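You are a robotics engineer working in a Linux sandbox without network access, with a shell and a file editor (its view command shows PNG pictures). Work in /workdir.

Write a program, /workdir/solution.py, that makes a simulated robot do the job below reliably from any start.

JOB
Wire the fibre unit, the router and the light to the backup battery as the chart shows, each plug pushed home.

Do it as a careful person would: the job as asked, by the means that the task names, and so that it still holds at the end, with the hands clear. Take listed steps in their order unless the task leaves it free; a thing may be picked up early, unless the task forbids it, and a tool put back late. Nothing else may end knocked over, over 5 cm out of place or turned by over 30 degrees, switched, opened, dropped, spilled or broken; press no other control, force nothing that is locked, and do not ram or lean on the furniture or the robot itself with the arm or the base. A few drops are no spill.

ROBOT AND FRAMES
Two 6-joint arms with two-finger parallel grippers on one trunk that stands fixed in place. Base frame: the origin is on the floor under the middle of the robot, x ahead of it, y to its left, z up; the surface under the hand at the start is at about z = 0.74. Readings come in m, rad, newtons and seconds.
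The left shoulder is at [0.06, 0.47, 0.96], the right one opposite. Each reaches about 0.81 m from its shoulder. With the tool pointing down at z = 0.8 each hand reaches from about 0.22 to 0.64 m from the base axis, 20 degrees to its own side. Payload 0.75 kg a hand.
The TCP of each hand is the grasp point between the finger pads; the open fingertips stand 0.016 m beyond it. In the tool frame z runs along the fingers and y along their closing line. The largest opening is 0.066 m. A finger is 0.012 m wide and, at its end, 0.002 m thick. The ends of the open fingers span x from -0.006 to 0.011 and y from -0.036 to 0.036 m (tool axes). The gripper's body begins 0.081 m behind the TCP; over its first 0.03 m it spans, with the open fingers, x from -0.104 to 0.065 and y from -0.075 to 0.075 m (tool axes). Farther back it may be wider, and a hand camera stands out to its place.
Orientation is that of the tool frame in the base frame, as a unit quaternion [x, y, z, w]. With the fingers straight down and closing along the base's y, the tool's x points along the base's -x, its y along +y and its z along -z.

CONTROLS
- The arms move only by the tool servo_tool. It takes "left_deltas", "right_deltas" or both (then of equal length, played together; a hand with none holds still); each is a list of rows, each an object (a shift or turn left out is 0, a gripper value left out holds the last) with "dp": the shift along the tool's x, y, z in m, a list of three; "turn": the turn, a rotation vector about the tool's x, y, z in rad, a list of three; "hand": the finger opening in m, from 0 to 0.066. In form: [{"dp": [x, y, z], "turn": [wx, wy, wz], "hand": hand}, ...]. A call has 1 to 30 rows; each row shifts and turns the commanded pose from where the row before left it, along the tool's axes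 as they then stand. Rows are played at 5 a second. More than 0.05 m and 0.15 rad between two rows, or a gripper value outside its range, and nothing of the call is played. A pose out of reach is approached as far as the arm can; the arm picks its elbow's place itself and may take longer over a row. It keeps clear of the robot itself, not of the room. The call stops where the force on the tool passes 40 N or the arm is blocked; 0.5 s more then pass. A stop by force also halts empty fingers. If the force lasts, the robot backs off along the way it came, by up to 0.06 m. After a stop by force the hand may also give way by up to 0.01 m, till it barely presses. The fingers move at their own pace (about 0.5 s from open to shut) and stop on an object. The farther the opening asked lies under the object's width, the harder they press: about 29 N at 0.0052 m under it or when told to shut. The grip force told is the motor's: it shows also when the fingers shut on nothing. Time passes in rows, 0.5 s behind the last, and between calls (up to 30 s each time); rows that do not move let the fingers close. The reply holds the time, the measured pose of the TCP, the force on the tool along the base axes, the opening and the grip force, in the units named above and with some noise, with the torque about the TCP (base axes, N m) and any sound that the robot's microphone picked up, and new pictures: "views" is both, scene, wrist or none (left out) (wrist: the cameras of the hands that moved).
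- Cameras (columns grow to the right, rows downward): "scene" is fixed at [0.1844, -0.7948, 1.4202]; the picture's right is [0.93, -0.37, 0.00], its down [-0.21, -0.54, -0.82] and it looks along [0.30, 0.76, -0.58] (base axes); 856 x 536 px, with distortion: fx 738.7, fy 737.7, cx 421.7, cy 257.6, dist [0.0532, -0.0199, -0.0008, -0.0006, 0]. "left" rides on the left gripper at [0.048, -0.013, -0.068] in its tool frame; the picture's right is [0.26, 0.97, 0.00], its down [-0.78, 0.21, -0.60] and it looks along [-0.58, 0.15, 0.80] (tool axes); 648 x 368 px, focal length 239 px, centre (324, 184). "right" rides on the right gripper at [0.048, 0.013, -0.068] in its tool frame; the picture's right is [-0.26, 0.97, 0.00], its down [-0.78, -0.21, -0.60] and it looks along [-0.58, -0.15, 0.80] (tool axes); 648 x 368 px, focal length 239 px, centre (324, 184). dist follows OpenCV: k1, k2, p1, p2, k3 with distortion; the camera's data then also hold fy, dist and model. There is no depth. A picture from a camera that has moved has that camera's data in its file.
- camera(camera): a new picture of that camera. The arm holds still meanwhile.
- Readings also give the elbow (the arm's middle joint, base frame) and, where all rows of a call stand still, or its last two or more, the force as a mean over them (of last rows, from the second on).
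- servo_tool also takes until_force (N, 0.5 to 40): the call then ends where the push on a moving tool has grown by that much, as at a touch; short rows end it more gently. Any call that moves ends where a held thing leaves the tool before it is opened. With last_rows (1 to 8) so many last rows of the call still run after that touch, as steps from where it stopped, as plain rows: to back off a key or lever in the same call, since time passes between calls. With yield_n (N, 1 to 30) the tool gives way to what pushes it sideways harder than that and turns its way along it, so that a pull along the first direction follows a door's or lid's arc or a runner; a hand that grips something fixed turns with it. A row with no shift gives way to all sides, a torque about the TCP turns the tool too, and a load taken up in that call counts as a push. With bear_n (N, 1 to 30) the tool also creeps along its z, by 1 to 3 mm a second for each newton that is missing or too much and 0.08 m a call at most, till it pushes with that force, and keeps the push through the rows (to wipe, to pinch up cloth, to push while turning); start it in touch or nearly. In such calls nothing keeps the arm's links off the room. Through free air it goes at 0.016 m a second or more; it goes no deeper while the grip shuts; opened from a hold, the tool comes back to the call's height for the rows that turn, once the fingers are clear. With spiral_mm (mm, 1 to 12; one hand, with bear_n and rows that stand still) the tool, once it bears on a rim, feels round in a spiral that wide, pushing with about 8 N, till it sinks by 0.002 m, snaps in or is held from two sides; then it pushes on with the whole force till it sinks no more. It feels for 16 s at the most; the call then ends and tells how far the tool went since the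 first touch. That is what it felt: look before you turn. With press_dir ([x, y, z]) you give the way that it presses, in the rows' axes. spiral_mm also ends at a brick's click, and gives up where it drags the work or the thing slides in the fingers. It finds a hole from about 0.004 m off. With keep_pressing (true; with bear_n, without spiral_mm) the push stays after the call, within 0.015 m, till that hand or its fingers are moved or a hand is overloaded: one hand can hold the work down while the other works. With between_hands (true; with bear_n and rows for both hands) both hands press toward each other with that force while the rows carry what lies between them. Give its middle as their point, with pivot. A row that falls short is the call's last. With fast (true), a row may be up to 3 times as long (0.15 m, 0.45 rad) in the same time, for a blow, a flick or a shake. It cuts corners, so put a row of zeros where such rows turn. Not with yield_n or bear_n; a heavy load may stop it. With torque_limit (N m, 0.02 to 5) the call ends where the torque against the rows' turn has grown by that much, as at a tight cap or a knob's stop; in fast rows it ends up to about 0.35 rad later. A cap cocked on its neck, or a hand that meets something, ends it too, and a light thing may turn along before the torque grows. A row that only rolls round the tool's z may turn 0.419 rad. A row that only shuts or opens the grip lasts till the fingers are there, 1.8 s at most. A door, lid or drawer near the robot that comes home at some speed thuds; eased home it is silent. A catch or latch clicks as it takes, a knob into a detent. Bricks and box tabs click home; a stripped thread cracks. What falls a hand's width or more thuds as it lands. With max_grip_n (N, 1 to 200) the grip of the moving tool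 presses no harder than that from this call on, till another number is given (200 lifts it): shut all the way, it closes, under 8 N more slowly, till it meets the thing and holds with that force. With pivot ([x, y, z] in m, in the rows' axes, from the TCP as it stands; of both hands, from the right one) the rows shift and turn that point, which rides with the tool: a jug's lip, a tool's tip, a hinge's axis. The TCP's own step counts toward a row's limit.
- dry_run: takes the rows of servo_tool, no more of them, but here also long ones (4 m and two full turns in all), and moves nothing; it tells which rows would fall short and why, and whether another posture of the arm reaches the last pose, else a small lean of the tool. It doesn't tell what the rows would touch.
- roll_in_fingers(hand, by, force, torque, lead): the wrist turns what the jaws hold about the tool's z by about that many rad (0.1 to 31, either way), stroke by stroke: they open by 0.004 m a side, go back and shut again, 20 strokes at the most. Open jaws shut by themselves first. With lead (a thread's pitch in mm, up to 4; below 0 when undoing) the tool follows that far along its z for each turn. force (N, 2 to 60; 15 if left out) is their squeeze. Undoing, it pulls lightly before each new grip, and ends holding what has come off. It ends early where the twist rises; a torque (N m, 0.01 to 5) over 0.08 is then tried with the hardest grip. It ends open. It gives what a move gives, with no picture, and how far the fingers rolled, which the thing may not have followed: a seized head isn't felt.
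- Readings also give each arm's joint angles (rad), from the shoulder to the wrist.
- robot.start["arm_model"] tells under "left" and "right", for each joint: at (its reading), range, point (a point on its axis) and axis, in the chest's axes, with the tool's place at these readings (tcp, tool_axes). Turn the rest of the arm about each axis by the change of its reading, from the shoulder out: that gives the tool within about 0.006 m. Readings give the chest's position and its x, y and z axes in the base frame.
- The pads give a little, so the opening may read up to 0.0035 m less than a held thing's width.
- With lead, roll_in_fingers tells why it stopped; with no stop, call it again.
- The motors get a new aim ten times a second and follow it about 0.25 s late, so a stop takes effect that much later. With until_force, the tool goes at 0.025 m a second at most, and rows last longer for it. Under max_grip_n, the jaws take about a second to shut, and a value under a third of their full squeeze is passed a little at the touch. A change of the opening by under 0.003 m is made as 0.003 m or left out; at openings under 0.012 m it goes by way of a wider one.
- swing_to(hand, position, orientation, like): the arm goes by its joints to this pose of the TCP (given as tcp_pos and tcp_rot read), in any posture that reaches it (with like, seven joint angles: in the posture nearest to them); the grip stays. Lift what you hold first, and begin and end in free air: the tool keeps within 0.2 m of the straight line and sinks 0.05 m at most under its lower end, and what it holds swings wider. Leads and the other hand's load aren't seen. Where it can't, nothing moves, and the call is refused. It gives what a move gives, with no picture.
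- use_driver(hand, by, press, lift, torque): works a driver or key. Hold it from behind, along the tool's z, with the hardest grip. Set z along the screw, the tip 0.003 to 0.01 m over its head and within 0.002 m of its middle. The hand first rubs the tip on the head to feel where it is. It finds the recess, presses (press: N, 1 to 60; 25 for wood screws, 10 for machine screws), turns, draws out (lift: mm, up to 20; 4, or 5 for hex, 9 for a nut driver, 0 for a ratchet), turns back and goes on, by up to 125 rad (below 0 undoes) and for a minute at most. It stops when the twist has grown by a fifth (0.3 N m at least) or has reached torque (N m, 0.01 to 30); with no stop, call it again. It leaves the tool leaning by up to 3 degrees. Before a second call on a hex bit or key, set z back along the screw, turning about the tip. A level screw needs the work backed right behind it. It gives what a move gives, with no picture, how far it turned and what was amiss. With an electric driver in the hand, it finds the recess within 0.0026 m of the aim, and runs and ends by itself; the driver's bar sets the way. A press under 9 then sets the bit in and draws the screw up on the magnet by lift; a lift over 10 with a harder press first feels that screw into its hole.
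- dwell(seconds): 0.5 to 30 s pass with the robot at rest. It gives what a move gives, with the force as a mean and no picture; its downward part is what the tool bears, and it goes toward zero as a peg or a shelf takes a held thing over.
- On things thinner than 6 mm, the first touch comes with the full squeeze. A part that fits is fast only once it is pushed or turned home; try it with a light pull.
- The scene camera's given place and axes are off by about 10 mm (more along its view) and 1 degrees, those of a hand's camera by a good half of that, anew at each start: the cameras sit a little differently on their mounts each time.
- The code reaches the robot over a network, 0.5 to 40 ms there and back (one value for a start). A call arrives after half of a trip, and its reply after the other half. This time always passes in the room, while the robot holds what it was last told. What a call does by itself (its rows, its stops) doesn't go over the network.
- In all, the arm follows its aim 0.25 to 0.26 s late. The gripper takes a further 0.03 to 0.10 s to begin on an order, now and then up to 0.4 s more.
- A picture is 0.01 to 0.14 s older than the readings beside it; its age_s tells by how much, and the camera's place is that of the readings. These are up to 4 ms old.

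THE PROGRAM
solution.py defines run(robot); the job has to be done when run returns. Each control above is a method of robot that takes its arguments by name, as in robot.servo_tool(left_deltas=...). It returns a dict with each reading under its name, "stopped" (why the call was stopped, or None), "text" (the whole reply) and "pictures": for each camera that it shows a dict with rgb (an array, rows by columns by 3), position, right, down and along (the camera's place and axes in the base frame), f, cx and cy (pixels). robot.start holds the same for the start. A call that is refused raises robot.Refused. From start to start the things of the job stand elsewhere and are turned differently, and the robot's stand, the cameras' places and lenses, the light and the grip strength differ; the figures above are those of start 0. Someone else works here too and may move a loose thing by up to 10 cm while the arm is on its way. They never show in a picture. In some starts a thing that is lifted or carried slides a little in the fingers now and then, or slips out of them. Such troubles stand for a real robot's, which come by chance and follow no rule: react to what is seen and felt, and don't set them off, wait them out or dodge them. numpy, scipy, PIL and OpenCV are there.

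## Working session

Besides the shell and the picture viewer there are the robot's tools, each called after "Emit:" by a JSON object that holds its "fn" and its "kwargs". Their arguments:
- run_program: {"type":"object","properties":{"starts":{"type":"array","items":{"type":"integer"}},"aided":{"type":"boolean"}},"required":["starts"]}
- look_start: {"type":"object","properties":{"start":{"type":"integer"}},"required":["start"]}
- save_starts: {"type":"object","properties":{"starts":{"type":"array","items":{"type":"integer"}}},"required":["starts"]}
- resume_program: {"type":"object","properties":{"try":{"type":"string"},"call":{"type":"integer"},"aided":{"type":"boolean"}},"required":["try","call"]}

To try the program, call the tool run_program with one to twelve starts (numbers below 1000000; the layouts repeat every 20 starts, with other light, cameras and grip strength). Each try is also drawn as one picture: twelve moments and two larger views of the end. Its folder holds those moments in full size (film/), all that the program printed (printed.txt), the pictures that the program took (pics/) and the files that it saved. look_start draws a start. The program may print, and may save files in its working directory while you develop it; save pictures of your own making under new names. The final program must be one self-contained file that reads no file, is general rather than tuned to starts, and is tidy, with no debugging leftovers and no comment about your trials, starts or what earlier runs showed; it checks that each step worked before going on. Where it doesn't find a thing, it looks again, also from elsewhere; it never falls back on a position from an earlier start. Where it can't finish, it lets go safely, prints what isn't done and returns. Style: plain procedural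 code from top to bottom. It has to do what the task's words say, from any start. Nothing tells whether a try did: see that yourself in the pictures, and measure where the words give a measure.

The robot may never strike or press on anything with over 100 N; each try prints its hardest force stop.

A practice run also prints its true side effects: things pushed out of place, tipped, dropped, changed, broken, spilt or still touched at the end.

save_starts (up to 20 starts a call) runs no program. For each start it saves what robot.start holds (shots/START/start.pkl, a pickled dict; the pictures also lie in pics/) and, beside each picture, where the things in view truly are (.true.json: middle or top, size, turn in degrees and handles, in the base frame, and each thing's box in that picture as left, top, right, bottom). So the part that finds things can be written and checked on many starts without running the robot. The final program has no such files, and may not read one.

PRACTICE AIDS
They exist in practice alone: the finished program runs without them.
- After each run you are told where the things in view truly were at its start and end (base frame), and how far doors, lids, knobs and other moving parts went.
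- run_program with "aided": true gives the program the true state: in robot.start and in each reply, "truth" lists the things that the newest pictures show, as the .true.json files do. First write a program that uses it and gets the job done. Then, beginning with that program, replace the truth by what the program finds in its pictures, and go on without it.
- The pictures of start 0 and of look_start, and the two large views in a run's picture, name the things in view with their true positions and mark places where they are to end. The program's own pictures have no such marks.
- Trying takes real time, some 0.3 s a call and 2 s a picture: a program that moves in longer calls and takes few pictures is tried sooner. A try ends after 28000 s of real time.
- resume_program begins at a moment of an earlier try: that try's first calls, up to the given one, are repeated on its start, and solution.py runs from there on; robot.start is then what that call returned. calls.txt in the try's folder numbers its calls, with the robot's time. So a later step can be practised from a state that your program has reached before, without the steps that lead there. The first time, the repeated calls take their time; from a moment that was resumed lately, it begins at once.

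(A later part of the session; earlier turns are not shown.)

```bash
cd /workdir/dev; cat v_core.py v_row.py v_plug.py
```

```text
import itertools

import cv2
import numpy as np
from scipy.sparse import csr_matrix
from scipy.sparse.csgraph import dijkstra
from scipy.spatial.distance import cdist
from scipy.spatial.transform import Rotation

Trouble = RuntimeError  # a step that did not go as planned


# ---------------------------------------------------------------- geometry

def unit(v):
    return v / np.linalg.norm(v, axis=-1, keepdims=True)


def frame(position=(0, 0, 0), turn=(0, 0, 0)):
    """A pose as a 4 x 4 matrix; turn is a rotation vector or a matrix."""
    pose = np.eye(4)
    turn = np.asarray(turn, float)
    pose[:3, :3] = (Rotation.from_rotvec(turn) if turn.ndim == 1 else Rotation.from_matrix(turn)).as_matrix()
    pose[:3, 3] = position
    return pose


def inv(pose):
    return np.linalg.inv(pose)


def carry(pose, points):
    """Points taken through one pose, or through each of a stack of poses."""
    return np.asarray(points, float) @ np.swapaxes(pose[..., :3, :3], -1, -2) + (
        pose[:3, 3] if pose.ndim == 2 else pose[:, None, :3, 3])


def twist(step):
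    """The pose, or the stack of poses, given by a shift and a rotation vector."""
    step = np.asarray(step, float)
    pose = np.zeros(step.shape[:-1] + (4, 4))
    pose[..., :3, :3] = Rotation.from_rotvec(step[..., 3:]).as_matrix()
    pose[..., :3, 3] = step[..., :3]
    pose[..., 3, 3] = 1
    return pose


def untwist(pose):
    return np.r_[pose[:3, 3], Rotation.from_matrix(pose[:3, :3]).as_rotvec()]


def resample(line, count):
    """So many evenly spaced points along a line of points."""
    along = np.r_[0, np.cumsum(np.linalg.norm(np.diff(line, axis=0), axis=1))]
    return np.transpose([np.interp(np.linspace(0, along[-1], count), along, values) for values in line.T])


def box(xs, ys, zs, radius=0.0):
    """A convex part: the corners of a box and the radius by which they are rounded."""
    inner = [(min(s) + radius, max(s) - radius) for s in (xs, ys, zs)]
    return np.unique(np.array(list(itertools.product(*inner)), float), axis=0), radius


def disc(x, radius, y=0.0, z=0.0):
    a = np.arange(12) * np.pi / 6
    return np.c_[np.full(12, x), y + radius * np.cos(a), z + radius * np.sin(a)]


def rim(eye, part):
    """The edges of a convex part that form its outline from eye, with their outward normals."""
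    corners, radius = part
    rays = corners - eye
    ahead = unit(unit(rays).mean(0))
    across = np.linalg.svd(ahead[None])[2][1:]
    flat = rays @ across.T / np.maximum(rays @ ahead, 1e-4)[:, None]
    across_out = np.sign(np.cross(across[0], across[1]) @ ahead)
    first = corners[cv2.convexHull(flat.astype(np.float32) * 1000, returnPoints=False).ravel()]
    second = np.roll(first, -1, 0)
    out = across_out * unit(np.cross(second - first, first - eye))
    return first + out * radius, second + out * radius, out


def covered(eye, part, points, margin=0.0):
    """Which points lie, as seen from eye, within a part's outline widened by margin (rad)."""
    first, second, out = rim(eye, part)
    rays = unit(points - eye)
    inside = (rays @ unit(np.cross(second - eye, first - eye)).T
              * np.sign(np.sum(np.cross(second - eye, first - eye) * out, 1)) < margin).all(-1)
    centre = unit(part[0].mean(0) - eye)
    spread = np.arccos(np.clip(unit(np.r_[first, second] - eye) @ centre, -1, 1)).max()
    return inside & (rays @ centre > np.cos(spread + max(margin, 0) + 0.01))


def outline(eye, part, spacing, contrast=(0, 0, 0), weight=1.0, behind=()):
    """Rows of point, outward normal, expected colour step and weight along a part's visible outline."""
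    rows = []
    for a, b, out in zip(*rim(eye, part)):
        length = np.linalg.norm(np.cross(unit(a - eye), unit(b - eye)))
        count = max(1, min(int(length / spacing), 14))
        for t in (np.arange(count) + 0.75) / (count + 0.5):
            rows.append(np.r_[a + t * (b - a), out, contrast, weight * min(1.0, length / spacing)])
    rows = np.array(rows)
    for other in behind:
        rows = rows[~covered(eye, other, rows[:, :3], 0.006)]
    return rows


# ---------------------------------------------------------------- pictures

def project(view, points):
    """Pixels of points given in the camera's frame; what lies behind it falls off the picture."""
    depth = points[..., 2:]
    pixels = points[..., :2] / np.maximum(depth, 1e-3) * view['f'] + view['centre']
    return np.where(depth > 0.02, pixels, -99.0)


def sample(image, pixels):
    flat = pixels.reshape(-1, 2).astype(np.float32)
    padded = np.r_[flat, np.zeros((-len(flat) % 512 + 512, 2), np.float32)].reshape(-1, 512, 2)
    values = cv2.remap(image, padded, None, cv2.INTER_LINEAR, borderMode=cv2.BORDER_CONSTANT)
    return values.reshape(padded.size // 2, -1)[:len(flat)].reshape(pixels.shape[:-1] + image.shape[2:])


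def find_edges(view, pose, rows, reach):
    """For each outline row: where the picture has that edge, its normal there, and whether it was in view."""
    pixels = project(view, carry(pose, rows[:, :3]))
    eye = inv(pose)[:3, 3]
    along = project(view, carry(pose, rows[:, :3] + 1e-4 * np.cross(rows[:, 3:6], unit(rows[:, :3] - eye)))) - pixels
    along = along / (np.linalg.norm(along, axis=1, keepdims=True) + 1e-9)
    normal = along[:, ::-1] * (1, -1)
    outward = project(view, carry(pose, rows[:, :3] + 1e-4 * rows[:, 3:6])) - pixels
    normal *= np.sign(np.sum(normal * outward, 1))[:, None]
    steps = np.arange(-2 * reach - 2, 2 * reach + 2.1, 0.5)
    lines = pixels[:, None] + normal[:, None] * steps[:, None]
    colours = sum(sample(view['rgb'], lines + along[:, None] * side) for side in (-1, 0, 1)) / 3
    clear = sample(view['clear'], lines) > 0.99
    change = colours[:, :-2] - colours[:, 2:]
    strength = np.linalg.norm(change, axis=2)
    expected = np.einsum('nsc,nc->ns', change, rows[:, 6:9])
    known = np.abs(rows[:, 6:9]).sum(1, keepdims=True) > 0
    strength = np.where(known, np.maximum(expected, 0) / (np.linalg.norm(rows[:, 6:9], axis=1, keepdims=True) + 1e-9), strength)
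    peak = (strength[:, 1:-1] >= strength[:, 2:]) & (strength[:, 1:-1] > strength[:, :-2]) & clear[:, :-4] & clear[:, 4:]
    best = 1 + (np.sqrt(strength[:, 1:-1]) * peak * np.exp(-0.5 * (steps[2:-2] / reach) ** 2)).argmax(1)
    index = np.arange(len(rows))
    before, at, after = (strength[index, best + k] for k in (-1, 0, 1))
    offset = steps[best + 1] + np.clip(0.25 * (before - after) / np.minimum(before - 2 * at + after, -1e-6), -0.5, 0.5)
    seen = sample(view['clear'], pixels) > 0.99
    sure = seen * peak[index, best - 1] * np.clip((at - 1.5) / 5, 0, 1)
    return pixels + normal * offset[:, None], normal, seen, sure


def fit_outline(view, prior, spread, outlines, reaches, start=None, pivot=(0, 0, 0)):
    """Fit a thing's pose in the camera's frame to the picture's edges.

    spread is how far the pose may lie from prior, along and about the thing's axes at pivot.
    Gives the pose, the share of the outline in view that lies on an edge, how much of it is in view,
    and the information that the edges gave.
    """
    pose = prior if start is None else start
    shift = frame(pivot)
    stiffness = np.diag(1 / np.square(spread)) if np.ndim(spread) == 1 else np.linalg.inv(spread)
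    for reach in reaches:
        rows = outlines(inv(pose)[:3, 3])
        found, normal, seen, sure = find_edges(view, pose, rows, reach)
        for _ in range(4):
            points = carry(pose, rows[:, :3])
            miss = np.sum((project(view, points) - found) * normal, 1)
            depth = np.maximum(points[:, 2:], 0.02)
            pull = view['f'] / depth * np.c_[normal, -np.sum(normal * points[:, :2], 1, keepdims=True) / depth]
            pull = pull @ pose[:3, :3]
            slope = np.c_[pull, np.cross(rows[:, :3] - pivot, pull)]
            weight = rows[:, 9] * sure / (1 + (miss / (0.35 * reach)) ** 2) / (0.5 * reach) ** 2
            information = slope.T @ (weight[:, None] * slope)
            away = untwist(inv(prior @ shift) @ pose @ shift)
            step = -np.linalg.solve(information + stiffness, slope.T @ (weight * miss) + stiffness @ away)
            pose = pose @ shift @ twist(step) @ inv(shift)
    amount = np.sum(rows[:, 9] * seen)
    share = np.sum(rows[:, 9] * (sure > 0.2) * (np.abs(miss) < 1.0)) / (amount + 1e-9)
    return dict(pose=pose, share=share, amount=amount, information=information)


def search_pose(score, prior, spread, pivot=(0, 0, 0), rounds=10, count=200, seed=0):
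    """The pose near prior that scores best, by sampling ever closer round the best samples."""
    random = np.random.default_rng(seed)
    shift = frame(pivot)
    root = np.diag(spread) if np.ndim(spread) == 1 else np.linalg.cholesky(spread)
    mean, cover = np.zeros(6), np.eye(6)
    for _ in range(rounds):
        steps = random.multivariate_normal(mean, cover, count)
        scores = score(prior @ shift @ twist(steps @ root.T) @ inv(shift)) - 0.003 * np.sum(steps ** 2, 1)
        best = steps[np.argsort(-scores)[:count // 8]]
        mean, cover = best.mean(0), 0.7 * np.cov(best.T) + 0.3 * cover
    return prior @ shift @ twist(root @ mean) @ inv(shift)

# ---------------------------------------------------------------- shapes of the things
# The row's frame lies on the table under the devices' fronts: x into them, y to the left, z up.
DEVICES = {  # right side, left side, depth, height, colour of the front
    'fibre': (0.2052, 0.3190, 0.080, 0.070, (200, 190, 180)),
    'router': (0.0356, 0.1678, 0.095, 0.068, (55, 50, 48)),
    'battery': (-0.1815, -0.0033, 0.100, 0.0785, (60, 85, 60)),
    'light': (-0.2983, -0.2242, 0.072, 0.065, (170, 120, 25))}
SOCKET_HEIGHT = 0.0361
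SOCKETS = {  # place along the row, the lead that the chart gives it, device, colour of its plate
    'fibre 9 V': (0.2907, 'red', 'fibre', (150, 140, 130)),
    'fibre data': (0.2345, 'blue', 'fibre', (180, 145, 60)),
    'router data': (0.1363, 'blue', 'router', (180, 145, 60)),
    'router 12 V': (0.0685, 'black', 'router', (150, 135, 120)),
    'battery 12 V': (-0.0360, 'black', 'battery', (150, 135, 120)),
    'battery 9 V': (-0.0921, 'red', 'battery', (150, 135, 120)),
    'battery 5 V': (-0.1481, 'white', 'battery', (150, 135, 120)),
    'light 5 V': (-0.2616, 'white', 'light', (150, 135, 120))}
PLATE = (0.0130, 0.0100)
HOLES = {'red': (0.0031, 0.0031), 'black': (0.0031, 0.0031), 'white': (0.00665, 0.0028), 'blue': (0.0065, 0.00445)}
ROUND = ('red', 'black')
WOOD = (190, 145, 95)
TALL_PARTS = [box((0.012, 0.06), (-0.286, -0.237), (0, 0.125)), box((0.072, 0.1), (0.036, 0.168), (0, 0.145))]  # lamp, aerials
DEVICE_PARTS = [box((0, depth), (right, left), (0.0016, height), 0.0034) for right, left, depth, height, _ in DEVICES.values()]


def finger_parts(width):
    """Wedge and knuckle of both fingers in the tool's frame."""
    wedge = np.array([(-1.2, 0, 16.1), (-1.2, 1.6, 16.1), (8.5, 0.1, 16.4), (8.5, 1.6, 16.4),
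                      (-22.5, 5.8, -42), (-22.5, 27.2, -42), (20.3, 4.9, -42), (20.3, 27.2, -42)]) / 1000
    knuckle = np.array([(18.1 + 12.5 * np.cos(a), y, -52.8 + 12.5 * np.sin(a)) for a in np.arange(12) * np.pi / 6 for y in (7, 25)]
                       + [(-20, 6, -36), (-34, 9, -75), (-34, 30, -75)]) / 1000
    return [((corners + (0, width / 2, 0)) * (1, side, 1), 0.0) for corners in (wedge, knuckle) for side in (-1, 1)]


def finger_outline(eye, width):
    rows = np.vstack([outline(eye, part, 0.015, (-1, -1, -1)) for part in finger_parts(width)[:2]])
    return rows[rows[:, 2] > -0.02]


def row_outline(eye):
    rows = []
    for y, lead, device, plate_colour in SOCKETS.values():
        if eye[0] > -0.2 * abs(eye[1] - y):
            continue
        plate, hole = (box((0, 0), (y - w, y + w), (SOCKET_HEIGHT - h, SOCKET_HEIGHT + h)) for w, h in (PLATE, HOLES[lead]))
        if lead in ROUND:
            hole = disc(0, HOLES[lead][0] * 1.02, y, SOCKET_HEIGHT), 0.0
        rows.append(outline(eye, plate, 0.018, np.subtract(plate_colour, DEVICES[device][4])))
        rows.append(outline(eye, hole, 0.012, (-1, -1, -1)))
    for part in DEVICE_PARTS:
        nearer = [other for other in DEVICE_PARTS if abs(other[0][:, 1].mean() - eye[1]) < abs(part[0][:, 1].mean() - eye[1])]
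        rows.append(outline(eye, part, 0.03, weight=0.15, behind=nearer))
    return np.vstack(rows)


def row_surface():
    """Points on the devices and on the table before them, and their rough colours."""
    points, colours = [], []
    for right, left, depth, height, colour in DEVICES.values():
        for y in np.arange(right + 0.003, left, 0.005):
            for z in np.arange(0.003, height, 0.005):
                plates = [s[3] for s in SOCKETS.values() if abs(y - s[0]) < PLATE[0] and abs(z - SOCKET_HEIGHT) < PLATE[1]]
                points.append((0, y, z))
                colours.append(plates[0] if plates else colour)
            for x in np.arange(0.004, 0.6 * depth, 0.008):
                points.append((x, y, height))
                colours.append(np.multiply(colour, 1.25))
    for y in np.arange(-0.34, 0.36, 0.005):
        beside = not any(d[0] - 0.004 < y < d[1] + 0.004 for d in DEVICES.values())
        for x in (-0.005, -0.012, -0.02) + beside * (0.003, 0.01, 0.02):
            points.append((x, y, 0))
            colours.append(WOOD)
    return np.array(points), tones(np.array(colours))


def tones(rgb):
    """Brightness and two hues on a scale on which exposure and colour cast are mere offsets."""
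    logs = np.log(np.asarray(rgb, np.float32) + 20)
    return np.stack([logs.mean(-1), 2 * (logs[..., 0] - logs[..., 1]), 1.5 * (logs[..., 1] - logs[..., 2])], -1)


ROW_POINTS, ROW_TONES = row_surface()


def row_likeness(view, prior):
    """A function that tells for poses of the row how well its colours agree with the picture."""
    image = cv2.GaussianBlur(tones(view['rgb']), (0, 0), 1.5)
    pixels = project(view, carry(prior, ROW_POINTS))
    near = np.flatnonzero((np.abs(pixels - view['centre']) < view['centre'] + 60).all(1))
    near = np.random.default_rng(0).permutation(near)[:700]

    def score(poses):
        pixels = project(view, carry(poses, ROW_POINTS[near]))
        weight = sample(view['clear'], pixels)[..., None]
        total = weight.sum(1, keepdims=True) + 1e-6
        seen, model = ((t - (t * weight).sum(1, keepdims=True) / total) * weight for t in (sample(image, pixels), ROW_TONES[near]))
        return (seen * model).sum((1, 2)) / np.sqrt((seen ** 2).sum((1, 2)) * (model ** 2).sum((1, 2)) + 400)
    return score


# A plug's frame lies in the middle of its body's front: x the way it goes in, z up.
BODY_LENGTH, BODY_HEIGHT, BOOT_LENGTH, CABLE_RADIUS = 0.028, 0.013, 0.0115, 0.00225
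PLUGS = {  # width of the body; length, width and height of the tip; colour step at its outline against wood
    'red': (0.013, 0.010, 0.0052, 0.0052, (0.6, -1, -0.1)),
    'black': (0.013, 0.010, 0.0052, 0.0052, (-1, -1, -0.5)),
    'white': (0.017, 0.009, 0.0123, 0.0046, (-0.5, 0, 1)),
    'blue': (0.016, 0.012, 0.012, 0.0077, (-1, -0.2, 0.9))}
LENGTHS = {'red': 0.54, 'black': 0.32, 'white': 0.32, 'blue': 0.3}  # from one body's front to the other's
ENDS = {lead: [name for name in SOCKETS if SOCKETS[name][1] == lead] for lead in PLUGS}  # left socket, right socket
PLUG_MIDDLE = (-0.014, 0, 0)


def plug_parts(lead):
    """Body, tip, boot and the first bit of cable."""
    width, length, across, up, _ = PLUGS[lead]
    back = -BODY_LENGTH - BOOT_LENGTH
    tip = box((-0.003, length), (-across / 2, across / 2), (-up / 2, up / 2), 0.0005)
    if lead in ROUND:
        tip = np.r_[disc(0, across / 2), disc(length, across / 2)], 0.0
    return [box((-BODY_LENGTH, 0), (-width / 2, width / 2), (-BODY_HEIGHT / 2, BODY_HEIGHT / 2), 0.0017), tip,
            (np.r_[disc(-BODY_LENGTH, 0.0043), disc(back, 0.0026)], 0.0),
            (np.r_[disc(back, CABLE_RADIUS), disc(back - 0.012, CABLE_RADIUS)], 0.0)]


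PLUG_PARTS = {lead: plug_parts(lead) for lead in PLUGS}


def socket_pose(name, gap=0.0, roll=0.0):
    return frame((-gap, SOCKETS[name][0], SOCKET_HEIGHT), (roll, 0, 0))


def plugged_parts(filled):
    """The plugs in the filled sockets, in the row's frame."""
    return [(carry(socket_pose(name, 0, step['seat_roll']), corners), radius)
            for name, step in filled.items() for corners, radius in PLUG_PARTS[step['lead']]]


def plug_outline(eye, lead):
    body, tip, boot, cable = PLUG_PARTS[lead]
    step = PLUGS[lead][4]
    rows = outline(eye, body, 0.012, step, 1.0, [tip, boot] if eye[0] > 0 else [boot])
    mirroring = (np.abs(rows[:, 4]) > 0.93) & (rows[:, 2] < -0.004)  # a side seen at a slant takes the table's colour
    rows = np.vstack([rows[~mirroring], outline(eye, tip, 0.012, (0, 0, 0), 0.5, [body]),
                      outline(eye, boot, 0.012, step, 0.7, [body, cable])])
    rows[:, :3] -= 0.0002 * rows[:, 3:6]  # rounded edges show a little inside the true outline
    return rows


SHADES = {  # brightness and two hues (see tones) against the wood round about, and how much they vary
    'wood': ((-0.1, 0.02, 0.01), (0.17, 0.11, 0.08)),
    'red': ((-0.4, 1.1, -0.26), (0.35, 0.38, 0.2)),
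    'black': ((-0.8, -0.2, -0.3), (0.25, 0.16, 0.17)),
    'white': ((0.2, -0.3, -0.31), (0.2, 0.12, 0.09)),
    'blue': ((-0.3, -1.0, -0.95), (0.35, 0.3, 0.25))}


def lead_colours(rgb):
    """How much each pixel has each lead's colour, from 0 to 1."""
    image = tones(rgb)
    small = image[::4, ::4]
    wooden = (np.abs(small[..., 1:] - (0.4, 0.37)) < (0.3, 0.2)).all(2) & (small[..., 0] > 4.4)
    wood = np.median(small[wooden], 0) if wooden.any() else tones(WOOD)
    weight = np.float32(wooden & (np.abs(small - wood) < (0.6, 0.2, 0.14)).all(2))[..., None]
    near = cv2.GaussianBlur(np.dstack([(small - wood) * weight, weight]), (0, 0), 6)
    image = image - wood - cv2.resize(near[..., :3] / (near[..., 3:] + 0.01), image.shape[1::-1])
    misfit = np.array([np.square((image - np.float32(mean)) / np.float32(spread)).sum(2) for mean, spread in SHADES.values()])
    odds = np.exp(-0.35 * (misfit - misfit.min(0)))
    colours = dict(zip(SHADES, odds / odds.sum(0)))
    apart = 1 - cv2.dilate(colours['blue'], np.ones((5, 5))) * (np.abs(image[..., 0] + 0.25) < 0.33)  # blue blurred into wood is grey
    return dict(red=colours['red'], black=colours['black'] * apart, white=colours['white'] * apart, blue=colours['blue'])
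```

```bash
cd /workdir/dev; cat v_arm.py v_see.py
```

```text
# ---------------------------------------------------------------- the arms
# The joints' readings are off by fixed amounts. Each arm keeps a belief of those, of the row's place in the
# base frame and of a small local error, and every picture of the row corrects it. All goals are true poses
# of the tool in the row's frame.
JOINTS = [0, 1, 3, 4, 5, 6]
ROW, OFFSETS, LOCAL = slice(0, 4), slice(4, 10), slice(10, 16)
FIRST_BELIEF = np.r_[0.55, 0.0, 0.74, np.zeros(13)]
FIRST_DOUBT = np.r_[0.06, 0.06, 0.004, 0.02, 0.015, 0.015, 0.015, 0.04, 0.04, 0.05, [0.0012] * 3, [0.006] * 3]
PLAY = np.array([0.004, 0.016, 0.007, 0.003, 0.003, 0.003])  # how far friction lets each joint trail its aim
STIFFNESS = np.array([125, 265, 330, 70, 150, 20])  # N m per rad
WIDE = 0.066


def new_arm(robot, hand, filled):
    start = robot.start
    model = start['arm_model'][hand]
    chest = frame(start['chest position'], np.transpose(start['chest axes']))
    arm = dict(robot=robot, hand=hand, side=1 if hand == 'left' else -1,
               at=np.array(model['at'])[JOINTS], limits=np.array(model['range'])[JOINTS],
               points=carry(chest, model['point'])[JOINTS], axes=unit(np.array(model['axis'])[JOINTS]) @ chest[:3, :3].T,
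               tool=chest @ frame(model['tcp'], np.transpose(model['tool_axes'])),
               belief=FIRST_BELIEF.copy(), doubt=np.diag(FIRST_DOUBT ** 2), play=PLAY.copy(), lean=np.zeros(6),
               heard='', held=None, way_back=[], filled=filled)
    take_readings(arm, start)
    picture = start['pictures'][hand]
    camera = frame(picture['position'], np.transpose([picture['right'], picture['down'], picture['along']]))
    arm.update(aim=arm['joints'], looked_from=tool_pose(arm), mount=inv(camera) @ forward(arm, arm['joints'])[0])
    return arm


def forward(arm, joints):
    """The tool's pose in the base frame at these joint angles, and its derivative."""
    turn, shift, axes, points = np.eye(3), np.zeros(3), [], []
    for axis, point, angle in zip(arm['axes'], arm['points'], joints - arm['at']):
        axes.append(turn @ axis)
        points.append(turn @ point + shift)
        turn = turn @ cv2.Rodrigues(axis * angle)[0]
        shift = points[-1] - turn @ point
    pose = np.r_[np.c_[turn, shift], [[0, 0, 0, 1]]] @ arm['tool']
    return pose, np.c_[np.cross(axes, pose[:3, 3] - points), axes].T


def inverse(arm, pose, joints):
    """The joint angles near the given ones that put the tool at a pose in the base frame, or None."""
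    for _ in range(25):
        now, slope = forward(arm, joints)
        miss = np.r_[pose[:3, 3] - now[:3, 3], cv2.Rodrigues(pose[:3, :3] @ now[:3, :3].T)[0].ravel()]
        if np.abs(miss).max() < 2e-5:
            return joints
        step = np.linalg.solve(slope.T @ slope + 1e-6 * np.eye(6), slope.T @ miss)
        joints = np.clip(joints + step / max(1, np.abs(step).max() / 0.4), *arm['limits'].T)
    return None


def take_readings(arm, reply):
    hand = arm['hand']
    joints = np.array(reply[hand + '_joint angles'])[JOINTS]
    pose, slope = forward(arm, joints)
    miss = np.r_[reply[hand + '_tcp_pos'] - pose[:3, 3], 0, 0, 0]
    arm['joints'] = joints + np.linalg.solve(slope.T @ slope + 1e-4 * np.eye(6), slope.T @ miss)
    arm['width'] = reply[hand + '_grip_width']
    arm['force'] = np.array(reply[hand + '_contact_force'])


def row_pose(belief):
    return frame(belief[:3], (0, 0, belief[3]))


def tool_pose(arm, belief=None):
    belief = arm['belief'] if belief is None else belief
    return inv(row_pose(belief)) @ forward(arm, arm['joints'] + belief[OFFSETS])[0] @ twist(belief[LOCAL])


def joints_for(arm, pose, near):
    """The readings at which the tool truly stands at a pose, or None."""
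    belief = arm['belief']
    joints = inverse(arm, row_pose(belief) @ pose @ inv(twist(belief[LOCAL])), near + belief[OFFSETS])
    return None if joints is None else joints - belief[OFFSETS]


def hand_pose(position, yaw=0.0, tilt=0.0, roll=0.0):
    """The fingers pointing down, tilted toward the heading yaw and rolled about it, with the camera behind."""
    return frame(position, Rotation.from_euler('ZXY', (yaw, roll, np.pi - tilt)).as_matrix())


def shifted(pose, shift):
    return frame(shift) @ pose


def between(first, last, step, angle):
    """Poses along the straight way from one pose to another, without the first."""
    shift, turn = last[:3, 3] - first[:3, 3], untwist(inv(first) @ last)[3:]
    count = int(max(np.linalg.norm(shift) / step, np.linalg.norm(turn) / angle)) + 1
    return [shifted(first @ frame(turn=turn * t), shift * t) for t in np.arange(1, count + 1) / count]


def through(poses, step=0.025, angle=0.1):
    return [pose for first, last in zip(poses, poses[1:]) for pose in between(first, last, step, angle)]


def servo(arm, rows, **options):
    reply = arm['robot'].servo_tool(**{arm['hand'] + '_deltas': rows}, **options)
    take_readings(arm, reply)
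    arm['heard'] += str(reply.get('heard') or '')
    if reply['stopped']:
        arm.update(aim=arm['joints'], lean=np.zeros(6))
    return reply


def drive(arm, poses, grip=None, free=True, load=0.0, **options):
    """Take the tool through poses, leading each joint by its play; in free air, learn that play."""
    joints, lean, aims = arm['joints'], arm['lean'], [arm['aim']]
    goal, driven = joints, np.zeros(6, bool)
    for pose in poses:
        goal = joints_for(arm, pose, goal)
        if goal is None:
            raise Trouble('a pose is out of reach')
        moves = np.abs(goal - joints) > 0.0012
        lean = np.where(moves, np.sign(goal - joints), lean)
        joints, driven = np.where(moves, goal, joints), driven | moves
        aims.append(np.where(moves, goal + lean * arm['play'], aims[-1]) if free else goal + lean * arm['play'] + load / STIFFNESS)
    aimed = through([forward(arm, aim)[0] for aim in aims], 0.048, 0.145)
    steps = [untwist(inv(a) @ b) for a, b in zip([forward(arm, aims[0])[0]] + aimed, aimed)]
    rows = [{'dp': step[:3].tolist(), 'turn': step[3:].tolist()} for step in steps] + [{}] * free
    if grip is not None:
        rows[0]['hand'] = grip
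    arm.update(aim=aims[-1], lean=lean)
    for first in range(0, len(rows), 30):
        reply = servo(arm, rows[first:first + 30], **options)
        if reply['stopped']:
            return reply
    if free:
        short = np.clip(joints - arm['joints'], -0.03, 0.03) * driven * 0.4
        arm.update(aim=arm['aim'] - short, play=np.clip(arm['play'] + lean * short, 0.001, 0.04))
    return reply


def move(arm, *poses, step=0.025, grip=None, **options):
    """Go through free air by straight lines."""
    reply = drive(arm, through([tool_pose(arm), *poses], step), grip, **options)
    if reply['stopped']:
        raise Trouble(reply['stopped'])


def set_grip(arm, width):
    servo(arm, [{'hand': width}, {}])


# ---------------------------------------------------------------- looking

def silhouette(view, pose, parts, margin=2):
    mask = np.zeros(view['rgb'].shape[:2], np.uint8)
    for corners, radius in parts:
        points = carry(pose, corners)
        ahead, behind = points[points[:, 2] > 0.004], points[points[:, 2] <= 0.004]
        if not len(ahead):
            continue
        points = np.vstack([ahead] + [ahead + (far - ahead) * (0.004 - ahead[:, 2:]) / (far[2] - ahead[:, 2:]) for far in behind])
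        hull = cv2.convexHull(np.round(points[:, :2] / points[:, 2:] * view['f'] + view['centre']).astype(np.int32))
        cv2.fillConvexPoly(mask, hull, 1)
        cv2.polylines(mask, [hull], True, 1, int(2 * (margin + radius * view['f'] / max(ahead[:, 2].mean(), 0.05))) + 1)
    return mask > 0


def look(arm, hidden=()):
    """A picture of the hand's camera; clear marks what neither the fingers nor the hidden parts cover."""
    picture = servo(arm, [{}], views='wrist')['pictures'][arm['hand']]
    view = dict(rgb=cv2.GaussianBlur(picture['rgb'].astype(np.float32), (0, 0), 0.6), f=picture['f'],
                centre=np.array([picture['cx'], picture['cy']]) - 0.5)
    view['inside'] = np.pad(np.ones(np.subtract(view['rgb'].shape[:2], 4), np.float32), 2)
    view['clear'] = view['inside'] * ~silhouette(view, arm['mount'], finger_parts(arm['width']) + list(hidden))
    view['colours'] = lead_colours(view['rgb'])
    return view


def camera_pose(arm, belief=None):
    """The row's frame as the hand's camera sees it."""
    return arm['mount'] @ inv(tool_pose(arm, belief))


def find_mount(arm):
    """Find how the camera sits on the hand from the fingers' outline at two openings."""
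    given, eye = arm['mount'], inv(arm['mount'])[:3, 3]
    shots = []
    for width in (0.022, 0.05):
        set_grip(arm, width)
        view = look(arm)
        shots.append((dict(view, clear=view['inside']), arm['width'], cv2.GaussianBlur(tones(view['rgb'])[..., 0], (0, 0), 1.5)))

    def score(poses):
        total = 0
        for view, width, brightness in shots:
            rows = finger_outline(eye, width)
            outer, inner = (sample(brightness, project(view, carry(poses, rows[:, :3] + gap * rows[:, 3:6]))) for gap in (0.0015, -0.0015))
            total = total + np.clip(outer - inner, -1, 1).mean(1) / len(shots)
        return total

    spread = np.array([0.005] * 3 + [0.008] * 3)
    pose = search_pose(score, given, spread, eye, rounds=14, count=300)
    prior, doubt, shares = given, np.diag(spread ** 2), []
    for view, width, _ in shots:
        fit = fit_outline(view, prior, doubt, lambda seen_from: finger_outline(seen_from, width), (4, 3, 2, 1.5, 1, 1), pose, eye)
        pose = prior = fit['pose']
        doubt = np.linalg.inv(np.linalg.inv(doubt) + fit['information'])
        shares.append(fit['share'])
    if min(shares) > 0.6:
        arm['mount'] = pose
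    return min(shares) > 0.6


def find_row(arm, view):
    """Seek the row all over the table, without a belief of where it stands."""
    places = np.array(list(itertools.product(np.arange(0.44, 0.68, 0.008), np.arange(-0.16, 0.161, 0.008))))
    arm['belief'] = FIRST_BELIEF.copy()
    shifts = inv(tool_pose(arm)) @ twist(np.c_[places - FIRST_BELIEF[:2], np.zeros((len(places), 4))])
    likeness = row_likeness(view, camera_pose(arm))
    scores = np.max([likeness(arm['mount'] @ frame(turn=(0, 0, roll)) @ shifts) for roll in (-0.08, 0, 0.08)], 0)
    for _ in range(4):
        place = places[scores.argmax()]
        scores[np.linalg.norm(places - place, axis=1) < 0.03] = -1
        arm.update(belief=np.r_[place, FIRST_BELIEF[2:]], doubt=np.diag(np.r_[0.015, 0.015, FIRST_DOUBT[2:]] ** 2))
        if sight_row(arm, view, 0.88):
            return True
    return False


def sight_row(arm, view, least_share=0.6):
    """Correct the arm's belief by the devices in a picture; tells whether they were recognised."""
    moved = untwist(inv(arm['looked_from']) @ tool_pose(arm))
    keep = np.ones(16)
    keep[LOCAL] = np.exp(-0.08 - np.linalg.norm(moved[:3]) / 0.25 - np.linalg.norm(moved[3:]) / 1.5)
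    belief = arm['belief'] * keep
    doubt = arm['doubt'] * np.outer(keep, keep) + np.diag((1 - keep ** 2) * FIRST_DOUBT ** 2)
    prior, pivot = camera_pose(arm, belief), tool_pose(arm, belief)[:3, 3]
    view = dict(view, clear=view['clear'] * ~silhouette(view, prior, plugged_parts(arm['filled']), 3))

    def change(pose):
        return untwist(frame(-pivot) @ inv(prior) @ pose @ frame(pivot))

    slope = np.transpose([change(camera_pose(arm, belief + 1e-5 * step)) / 1e-5 for step in np.eye(16)])
    spread = slope @ doubt @ slope.T
    fit = fit_outline(view, prior, spread, row_outline, (4, 3, 2, 1.5, 1, 1), None, pivot)
    for attempt in range(4):
        if fit['share'] > least_share / 3 + 0.62 or fit['amount'] < 15:
            break
        start = search_pose(row_likeness(view, prior), prior, spread * 2, pivot, seed=attempt) if attempt % 2 == 0 else fit['pose']
        reaches = (10, 8, 6, 4, 3, 2, 1.5, 1, 1)[2 * (attempt % 2 == 0):]
        fit = max(fit, fit_outline(view, prior, spread, row_outline, reaches, start, pivot), key=lambda f: f['share'])
    recognised = fit['share'] > least_share and fit['amount'] > 15
    if recognised:
        belief = belief + doubt @ slope.T @ np.linalg.solve(spread, change(fit['pose']))
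        gain = doubt @ slope.T @ fit['information'] @ np.linalg.inv(np.eye(6) + spread @ fit['information'])
        doubt = doubt - gain @ slope @ doubt
    arm.update(belief=belief, doubt=(doubt + doubt.T) / 2)
    arm['looked_from'] = tool_pose(arm)
    return recognised


def fit_plug(view, lead, prior, spread):
    """Fit a plug's pose in the camera's frame, first by its colour and then by its edges."""
    likeness = cv2.GaussianBlur(view['colours'][lead], (0, 0), 1.2) * view['clear']
    body, _, boot, _ = PLUG_PARTS[lead]
    rows = outline(inv(prior)[:3, 3], body, 0.01, behind=[boot])
    inner = np.r_[rows[:, :3] - 0.002 * rows[:, 3:6], [(x, 0, 0) for x in np.linspace(-0.042, -0.004, 20)]]
    outer = rows[:, :3] + 0.002 * rows[:, 3:6]

    def score(poses):
        return sample(likeness, project(view, carry(poses, inner))).mean(1) - sample(likeness, project(view, carry(poses, outer))).mean(1)

    fits = [fit_outline(view, prior, spread, lambda eye: plug_outline(eye, lead), (4, 3, 2, 1.5, 1, 1), start, PLUG_MIDDLE)
            for start in (search_pose(score, prior, spread, PLUG_MIDDLE), prior)]
    fits = [dict(fit, likeness=score(fit['pose'][None])[0]) for fit in fits]
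    return max(fits, key=lambda fit: fit['share'] + fit['likeness'])


def sight_plug(arm, view, lead, guess, spread):
    """Fit a plug near a guessed pose in the row's frame."""
    camera = camera_pose(arm)
    fit = fit_plug(view, lead, camera @ guess, spread)
    return dict(fit, pose=inv(camera) @ fit['pose'])


def sight_seated(arm, view, name, roll):
    """Fit a plug that stands in a socket, home or not."""
    camera, lead = camera_pose(arm), SOCKETS[name][1]
    fit = max((fit_outline(view, camera @ socket_pose(name, gap, roll), (0.004, 0.0007, 0.0007, 0.1, 0.05, 0.04),
                           lambda eye: plug_outline(eye, lead), (3, 2, 1.5, 1, 1), None, PLUG_MIDDLE)
               for gap in (0, 0.0035, 0.007)), key=lambda fit: fit['share'])
    return dict(fit, pose=inv(camera) @ fit['pose'])


TABLE = np.stack(np.meshgrid(np.arange(-0.3, 0.08, 0.002), np.arange(-0.58, 0.58, 0.002), 0.008, indexing='ij'), -1)[:, :, 0]
PLACES = TABLE.reshape(-1, 3)[:, :2]
PATCH = np.array([(x, y, 0) for x in range(-52, 30) for y in range(-26, 27)]) / 1000
ON_PLUG = np.array([(x, y, 0) for x in (-4, -10, -16, -22) for y in (-3, 3)] + [(x, 0, 0) for x in range(-50, -28, 4)]) / 1000
OFF_PLUG = np.array([(x, 0, 0) for x in (13, 17, 21)] + [(x, side * y, 0) for x, y in ((-7, 16), (-20, 16), (-40, 10), (-46, 10)) for side in (-1, 1)]) / 1000


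def look_at_table(arm):
    """A picture in which the devices, and the plugs in their sockets, are blanked out."""
    view = look(arm)
    sight_row(arm, view)
    camera = camera_pose(arm)
    return dict(view, camera=camera, clear=view['clear'] * ~silhouette(view, camera, DEVICE_PARTS + TALL_PARTS + plugged_parts(arm['filled'])))


def overlap(view, lead, pose):
    """How well a plug's shape at a pose in the camera's frame agrees with its colour; what is hidden counts against it."""
    body, tip, boot, cable = PLUG_PARTS[lead]
    eye = inv(pose)[:3, 3]
    pixels = project(view, carry(pose, PATCH))
    seen = sample(view['clear'], pixels)
    colour = sample(view['colours'][lead], pixels) * seen
    millimetre = 0.001 / np.linalg.norm(eye)
    shape = covered(eye, body, PATCH) | covered(eye, boot, PATCH)
    around = np.any([covered(eye, part, PATCH, 6 * millimetre) for part in (body, tip, boot)], 0) & (PATCH[:, 0] > -0.04)
    around &= ~np.any([covered(eye, part, PATCH, millimetre) for part in (body, tip, boot, cable)], 0)
    return colour[shape].sum() / (shape.sum() + (colour + 0.4 * (1 - seen))[around].sum() + 1)


def find_plugs(view, lead):
    """The plugs of a lead that a picture shows lying on the table."""
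    camera = view['camera']
    eye = inv(camera)[:3, 3]
    colour = view['colours'][lead] * view['clear']
    near = np.linalg.norm(TABLE - eye, axis=2) < min(0.45, 2.2 * eye[2])
    flat = sample(colour, project(view, carry(camera, TABLE))) * near
    blobs = cv2.blur(flat, (6, 6)) - cv2.blur(flat, (21, 21))
    tries = np.array([(x, y, 0, 0, 0, yaw) for yaw in np.radians(np.arange(0, 360, 10))
                      for x in np.arange(-0.008, 0.009, 0.002) for y in np.arange(-0.008, 0.009, 0.002)])
    plugs = []
    while blobs.max() > 0.5 and len(plugs) < 4:
        place = TABLE[np.unravel_index(blobs.argmax(), blobs.shape)]
        blobs[np.linalg.norm(TABLE - place, axis=2) < 0.03] = 0
        poses = camera @ frame((*place[:2], BODY_HEIGHT / 2)) @ twist(tries) @ inv(frame(PLUG_MIDDLE))
        on, off = (sample(colour, project(view, carry(poses, points))).mean(1) for points in (ON_PLUG, OFF_PLUG))
        match = on - off
        best = match.argmax()
        reverse = np.where(np.cos(tries[:, 5] - tries[best, 5]) < 0, match, -1).argmax()
        fits = [dict(fit_plug(view, lead, poses[k], (0.003, 0.003, 0.002, 0.05, 0.05, 0.12)), outline=match[k])
                for k in (best, reverse) if match[k] > match[best] - 0.15 and overlap(view, lead, poses[k]) > 0.4]
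        for fit in fits:
            fit.update(lead=lead, overlap=overlap(view, lead, fit['pose']), pose=inv(camera) @ fit['pose'])
            fit['merit'] = fit['overlap'] * np.sqrt(fit['share'] * max(fit['outline'], 0))
        plugs += sorted(fits, key=lambda fit: -fit['merit'])[:1]
    return [plug for plug in plugs if plug['merit'] > 0.45]


def colours_at(views, points):
    """How much each point has each lead's colour in the picture that shows it best, and whether any shows it."""
    colours, nearest = np.zeros((len(PLUGS),) + points.shape[:-1]), np.full(points.shape[:-1], np.inf)
    for view in views:
        seen_at = carry(view['camera'], points)
        pixels = project(view, seen_at)
        distance = np.where(sample(view['clear'], pixels) > 0.99, np.linalg.norm(seen_at, axis=-1), np.inf)
        colours = np.where(distance < nearest, [sample(view['colours'][lead], pixels) for lead in PLUGS], colours)
        nearest = np.minimum(nearest, distance)
    return dict(zip(PLUGS, colours)), np.isfinite(nearest)


def clutter(views, points, but):
    """How much each point is taken by leads other than the one named, from 0 to 1."""
    colours, seen = colours_at(views, points)
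    return np.where(seen, np.max([colours[lead] for lead in PLUGS if lead != but], 0), 0.3)


def cable_paths(colours, seen, lead, start):
    """From one cell of the table to all others along a lead's colour: the toll of the way, and each cell's forerunner."""
    cells = np.arange(seen.size).reshape(seen.shape)
    steps = ((0, 1), (1, 0), (1, 1), (1, -1))
    first = np.tile(cells[:-1, 1:-1].ravel(), len(steps))
    second = np.concatenate([np.roll(cells, np.negative(step), (0, 1))[:-1, 1:-1].ravel() for step in steps])
    toll = np.where(seen, 1 + 25 * (1 - np.max(list(colours.values()), 0)) + 6 * (1 - colours[lead]), 8).ravel() / 2
    tolls = np.linalg.norm(PLACES[first] - PLACES[second], axis=1) * (toll[first] + toll[second])
    return dijkstra(csr_matrix((tolls, (first, second)), (seen.size, seen.size)), False, start, True)


def trace_cable(colours, seen, lead, plugs):
    """A lead's line from its left end to its right, given none, one or both of its plugs."""
    cells = [np.linalg.norm(PLACES - carry(plug, (-0.035, 0, 0))[:2], axis=1).argmin() for plug in plugs]
    start = cells[0] if cells else cv2.blur(colours[lead] * (np.abs(TABLE[..., 0] + 0.13) < 0.11), (3, 15)).argmax()
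    while True:
        tolls, before = cable_paths(colours, seen, lead, start)
        if len(cells) == 2:
            break
        away = np.linalg.norm(PLACES - PLACES[start], axis=1)
        cells.append(np.where((away < LENGTHS[lead] - 0.035) & (colours[lead].ravel() > 0.5), away - 0.15 * tolls, -np.inf).argmax())
        start = cells[0]
    path = [cells[1]]
    while before[path[-1]] >= 0:
        path.append(before[path[-1]])
    fronts = [plug[None, :2, 3] for plug in plugs] + [np.zeros((0, 2))] * 2
    return np.r_[fronts[0], resample(PLACES[path[::-1]], len(path) // 6 + 2), fronts[1]], path
```

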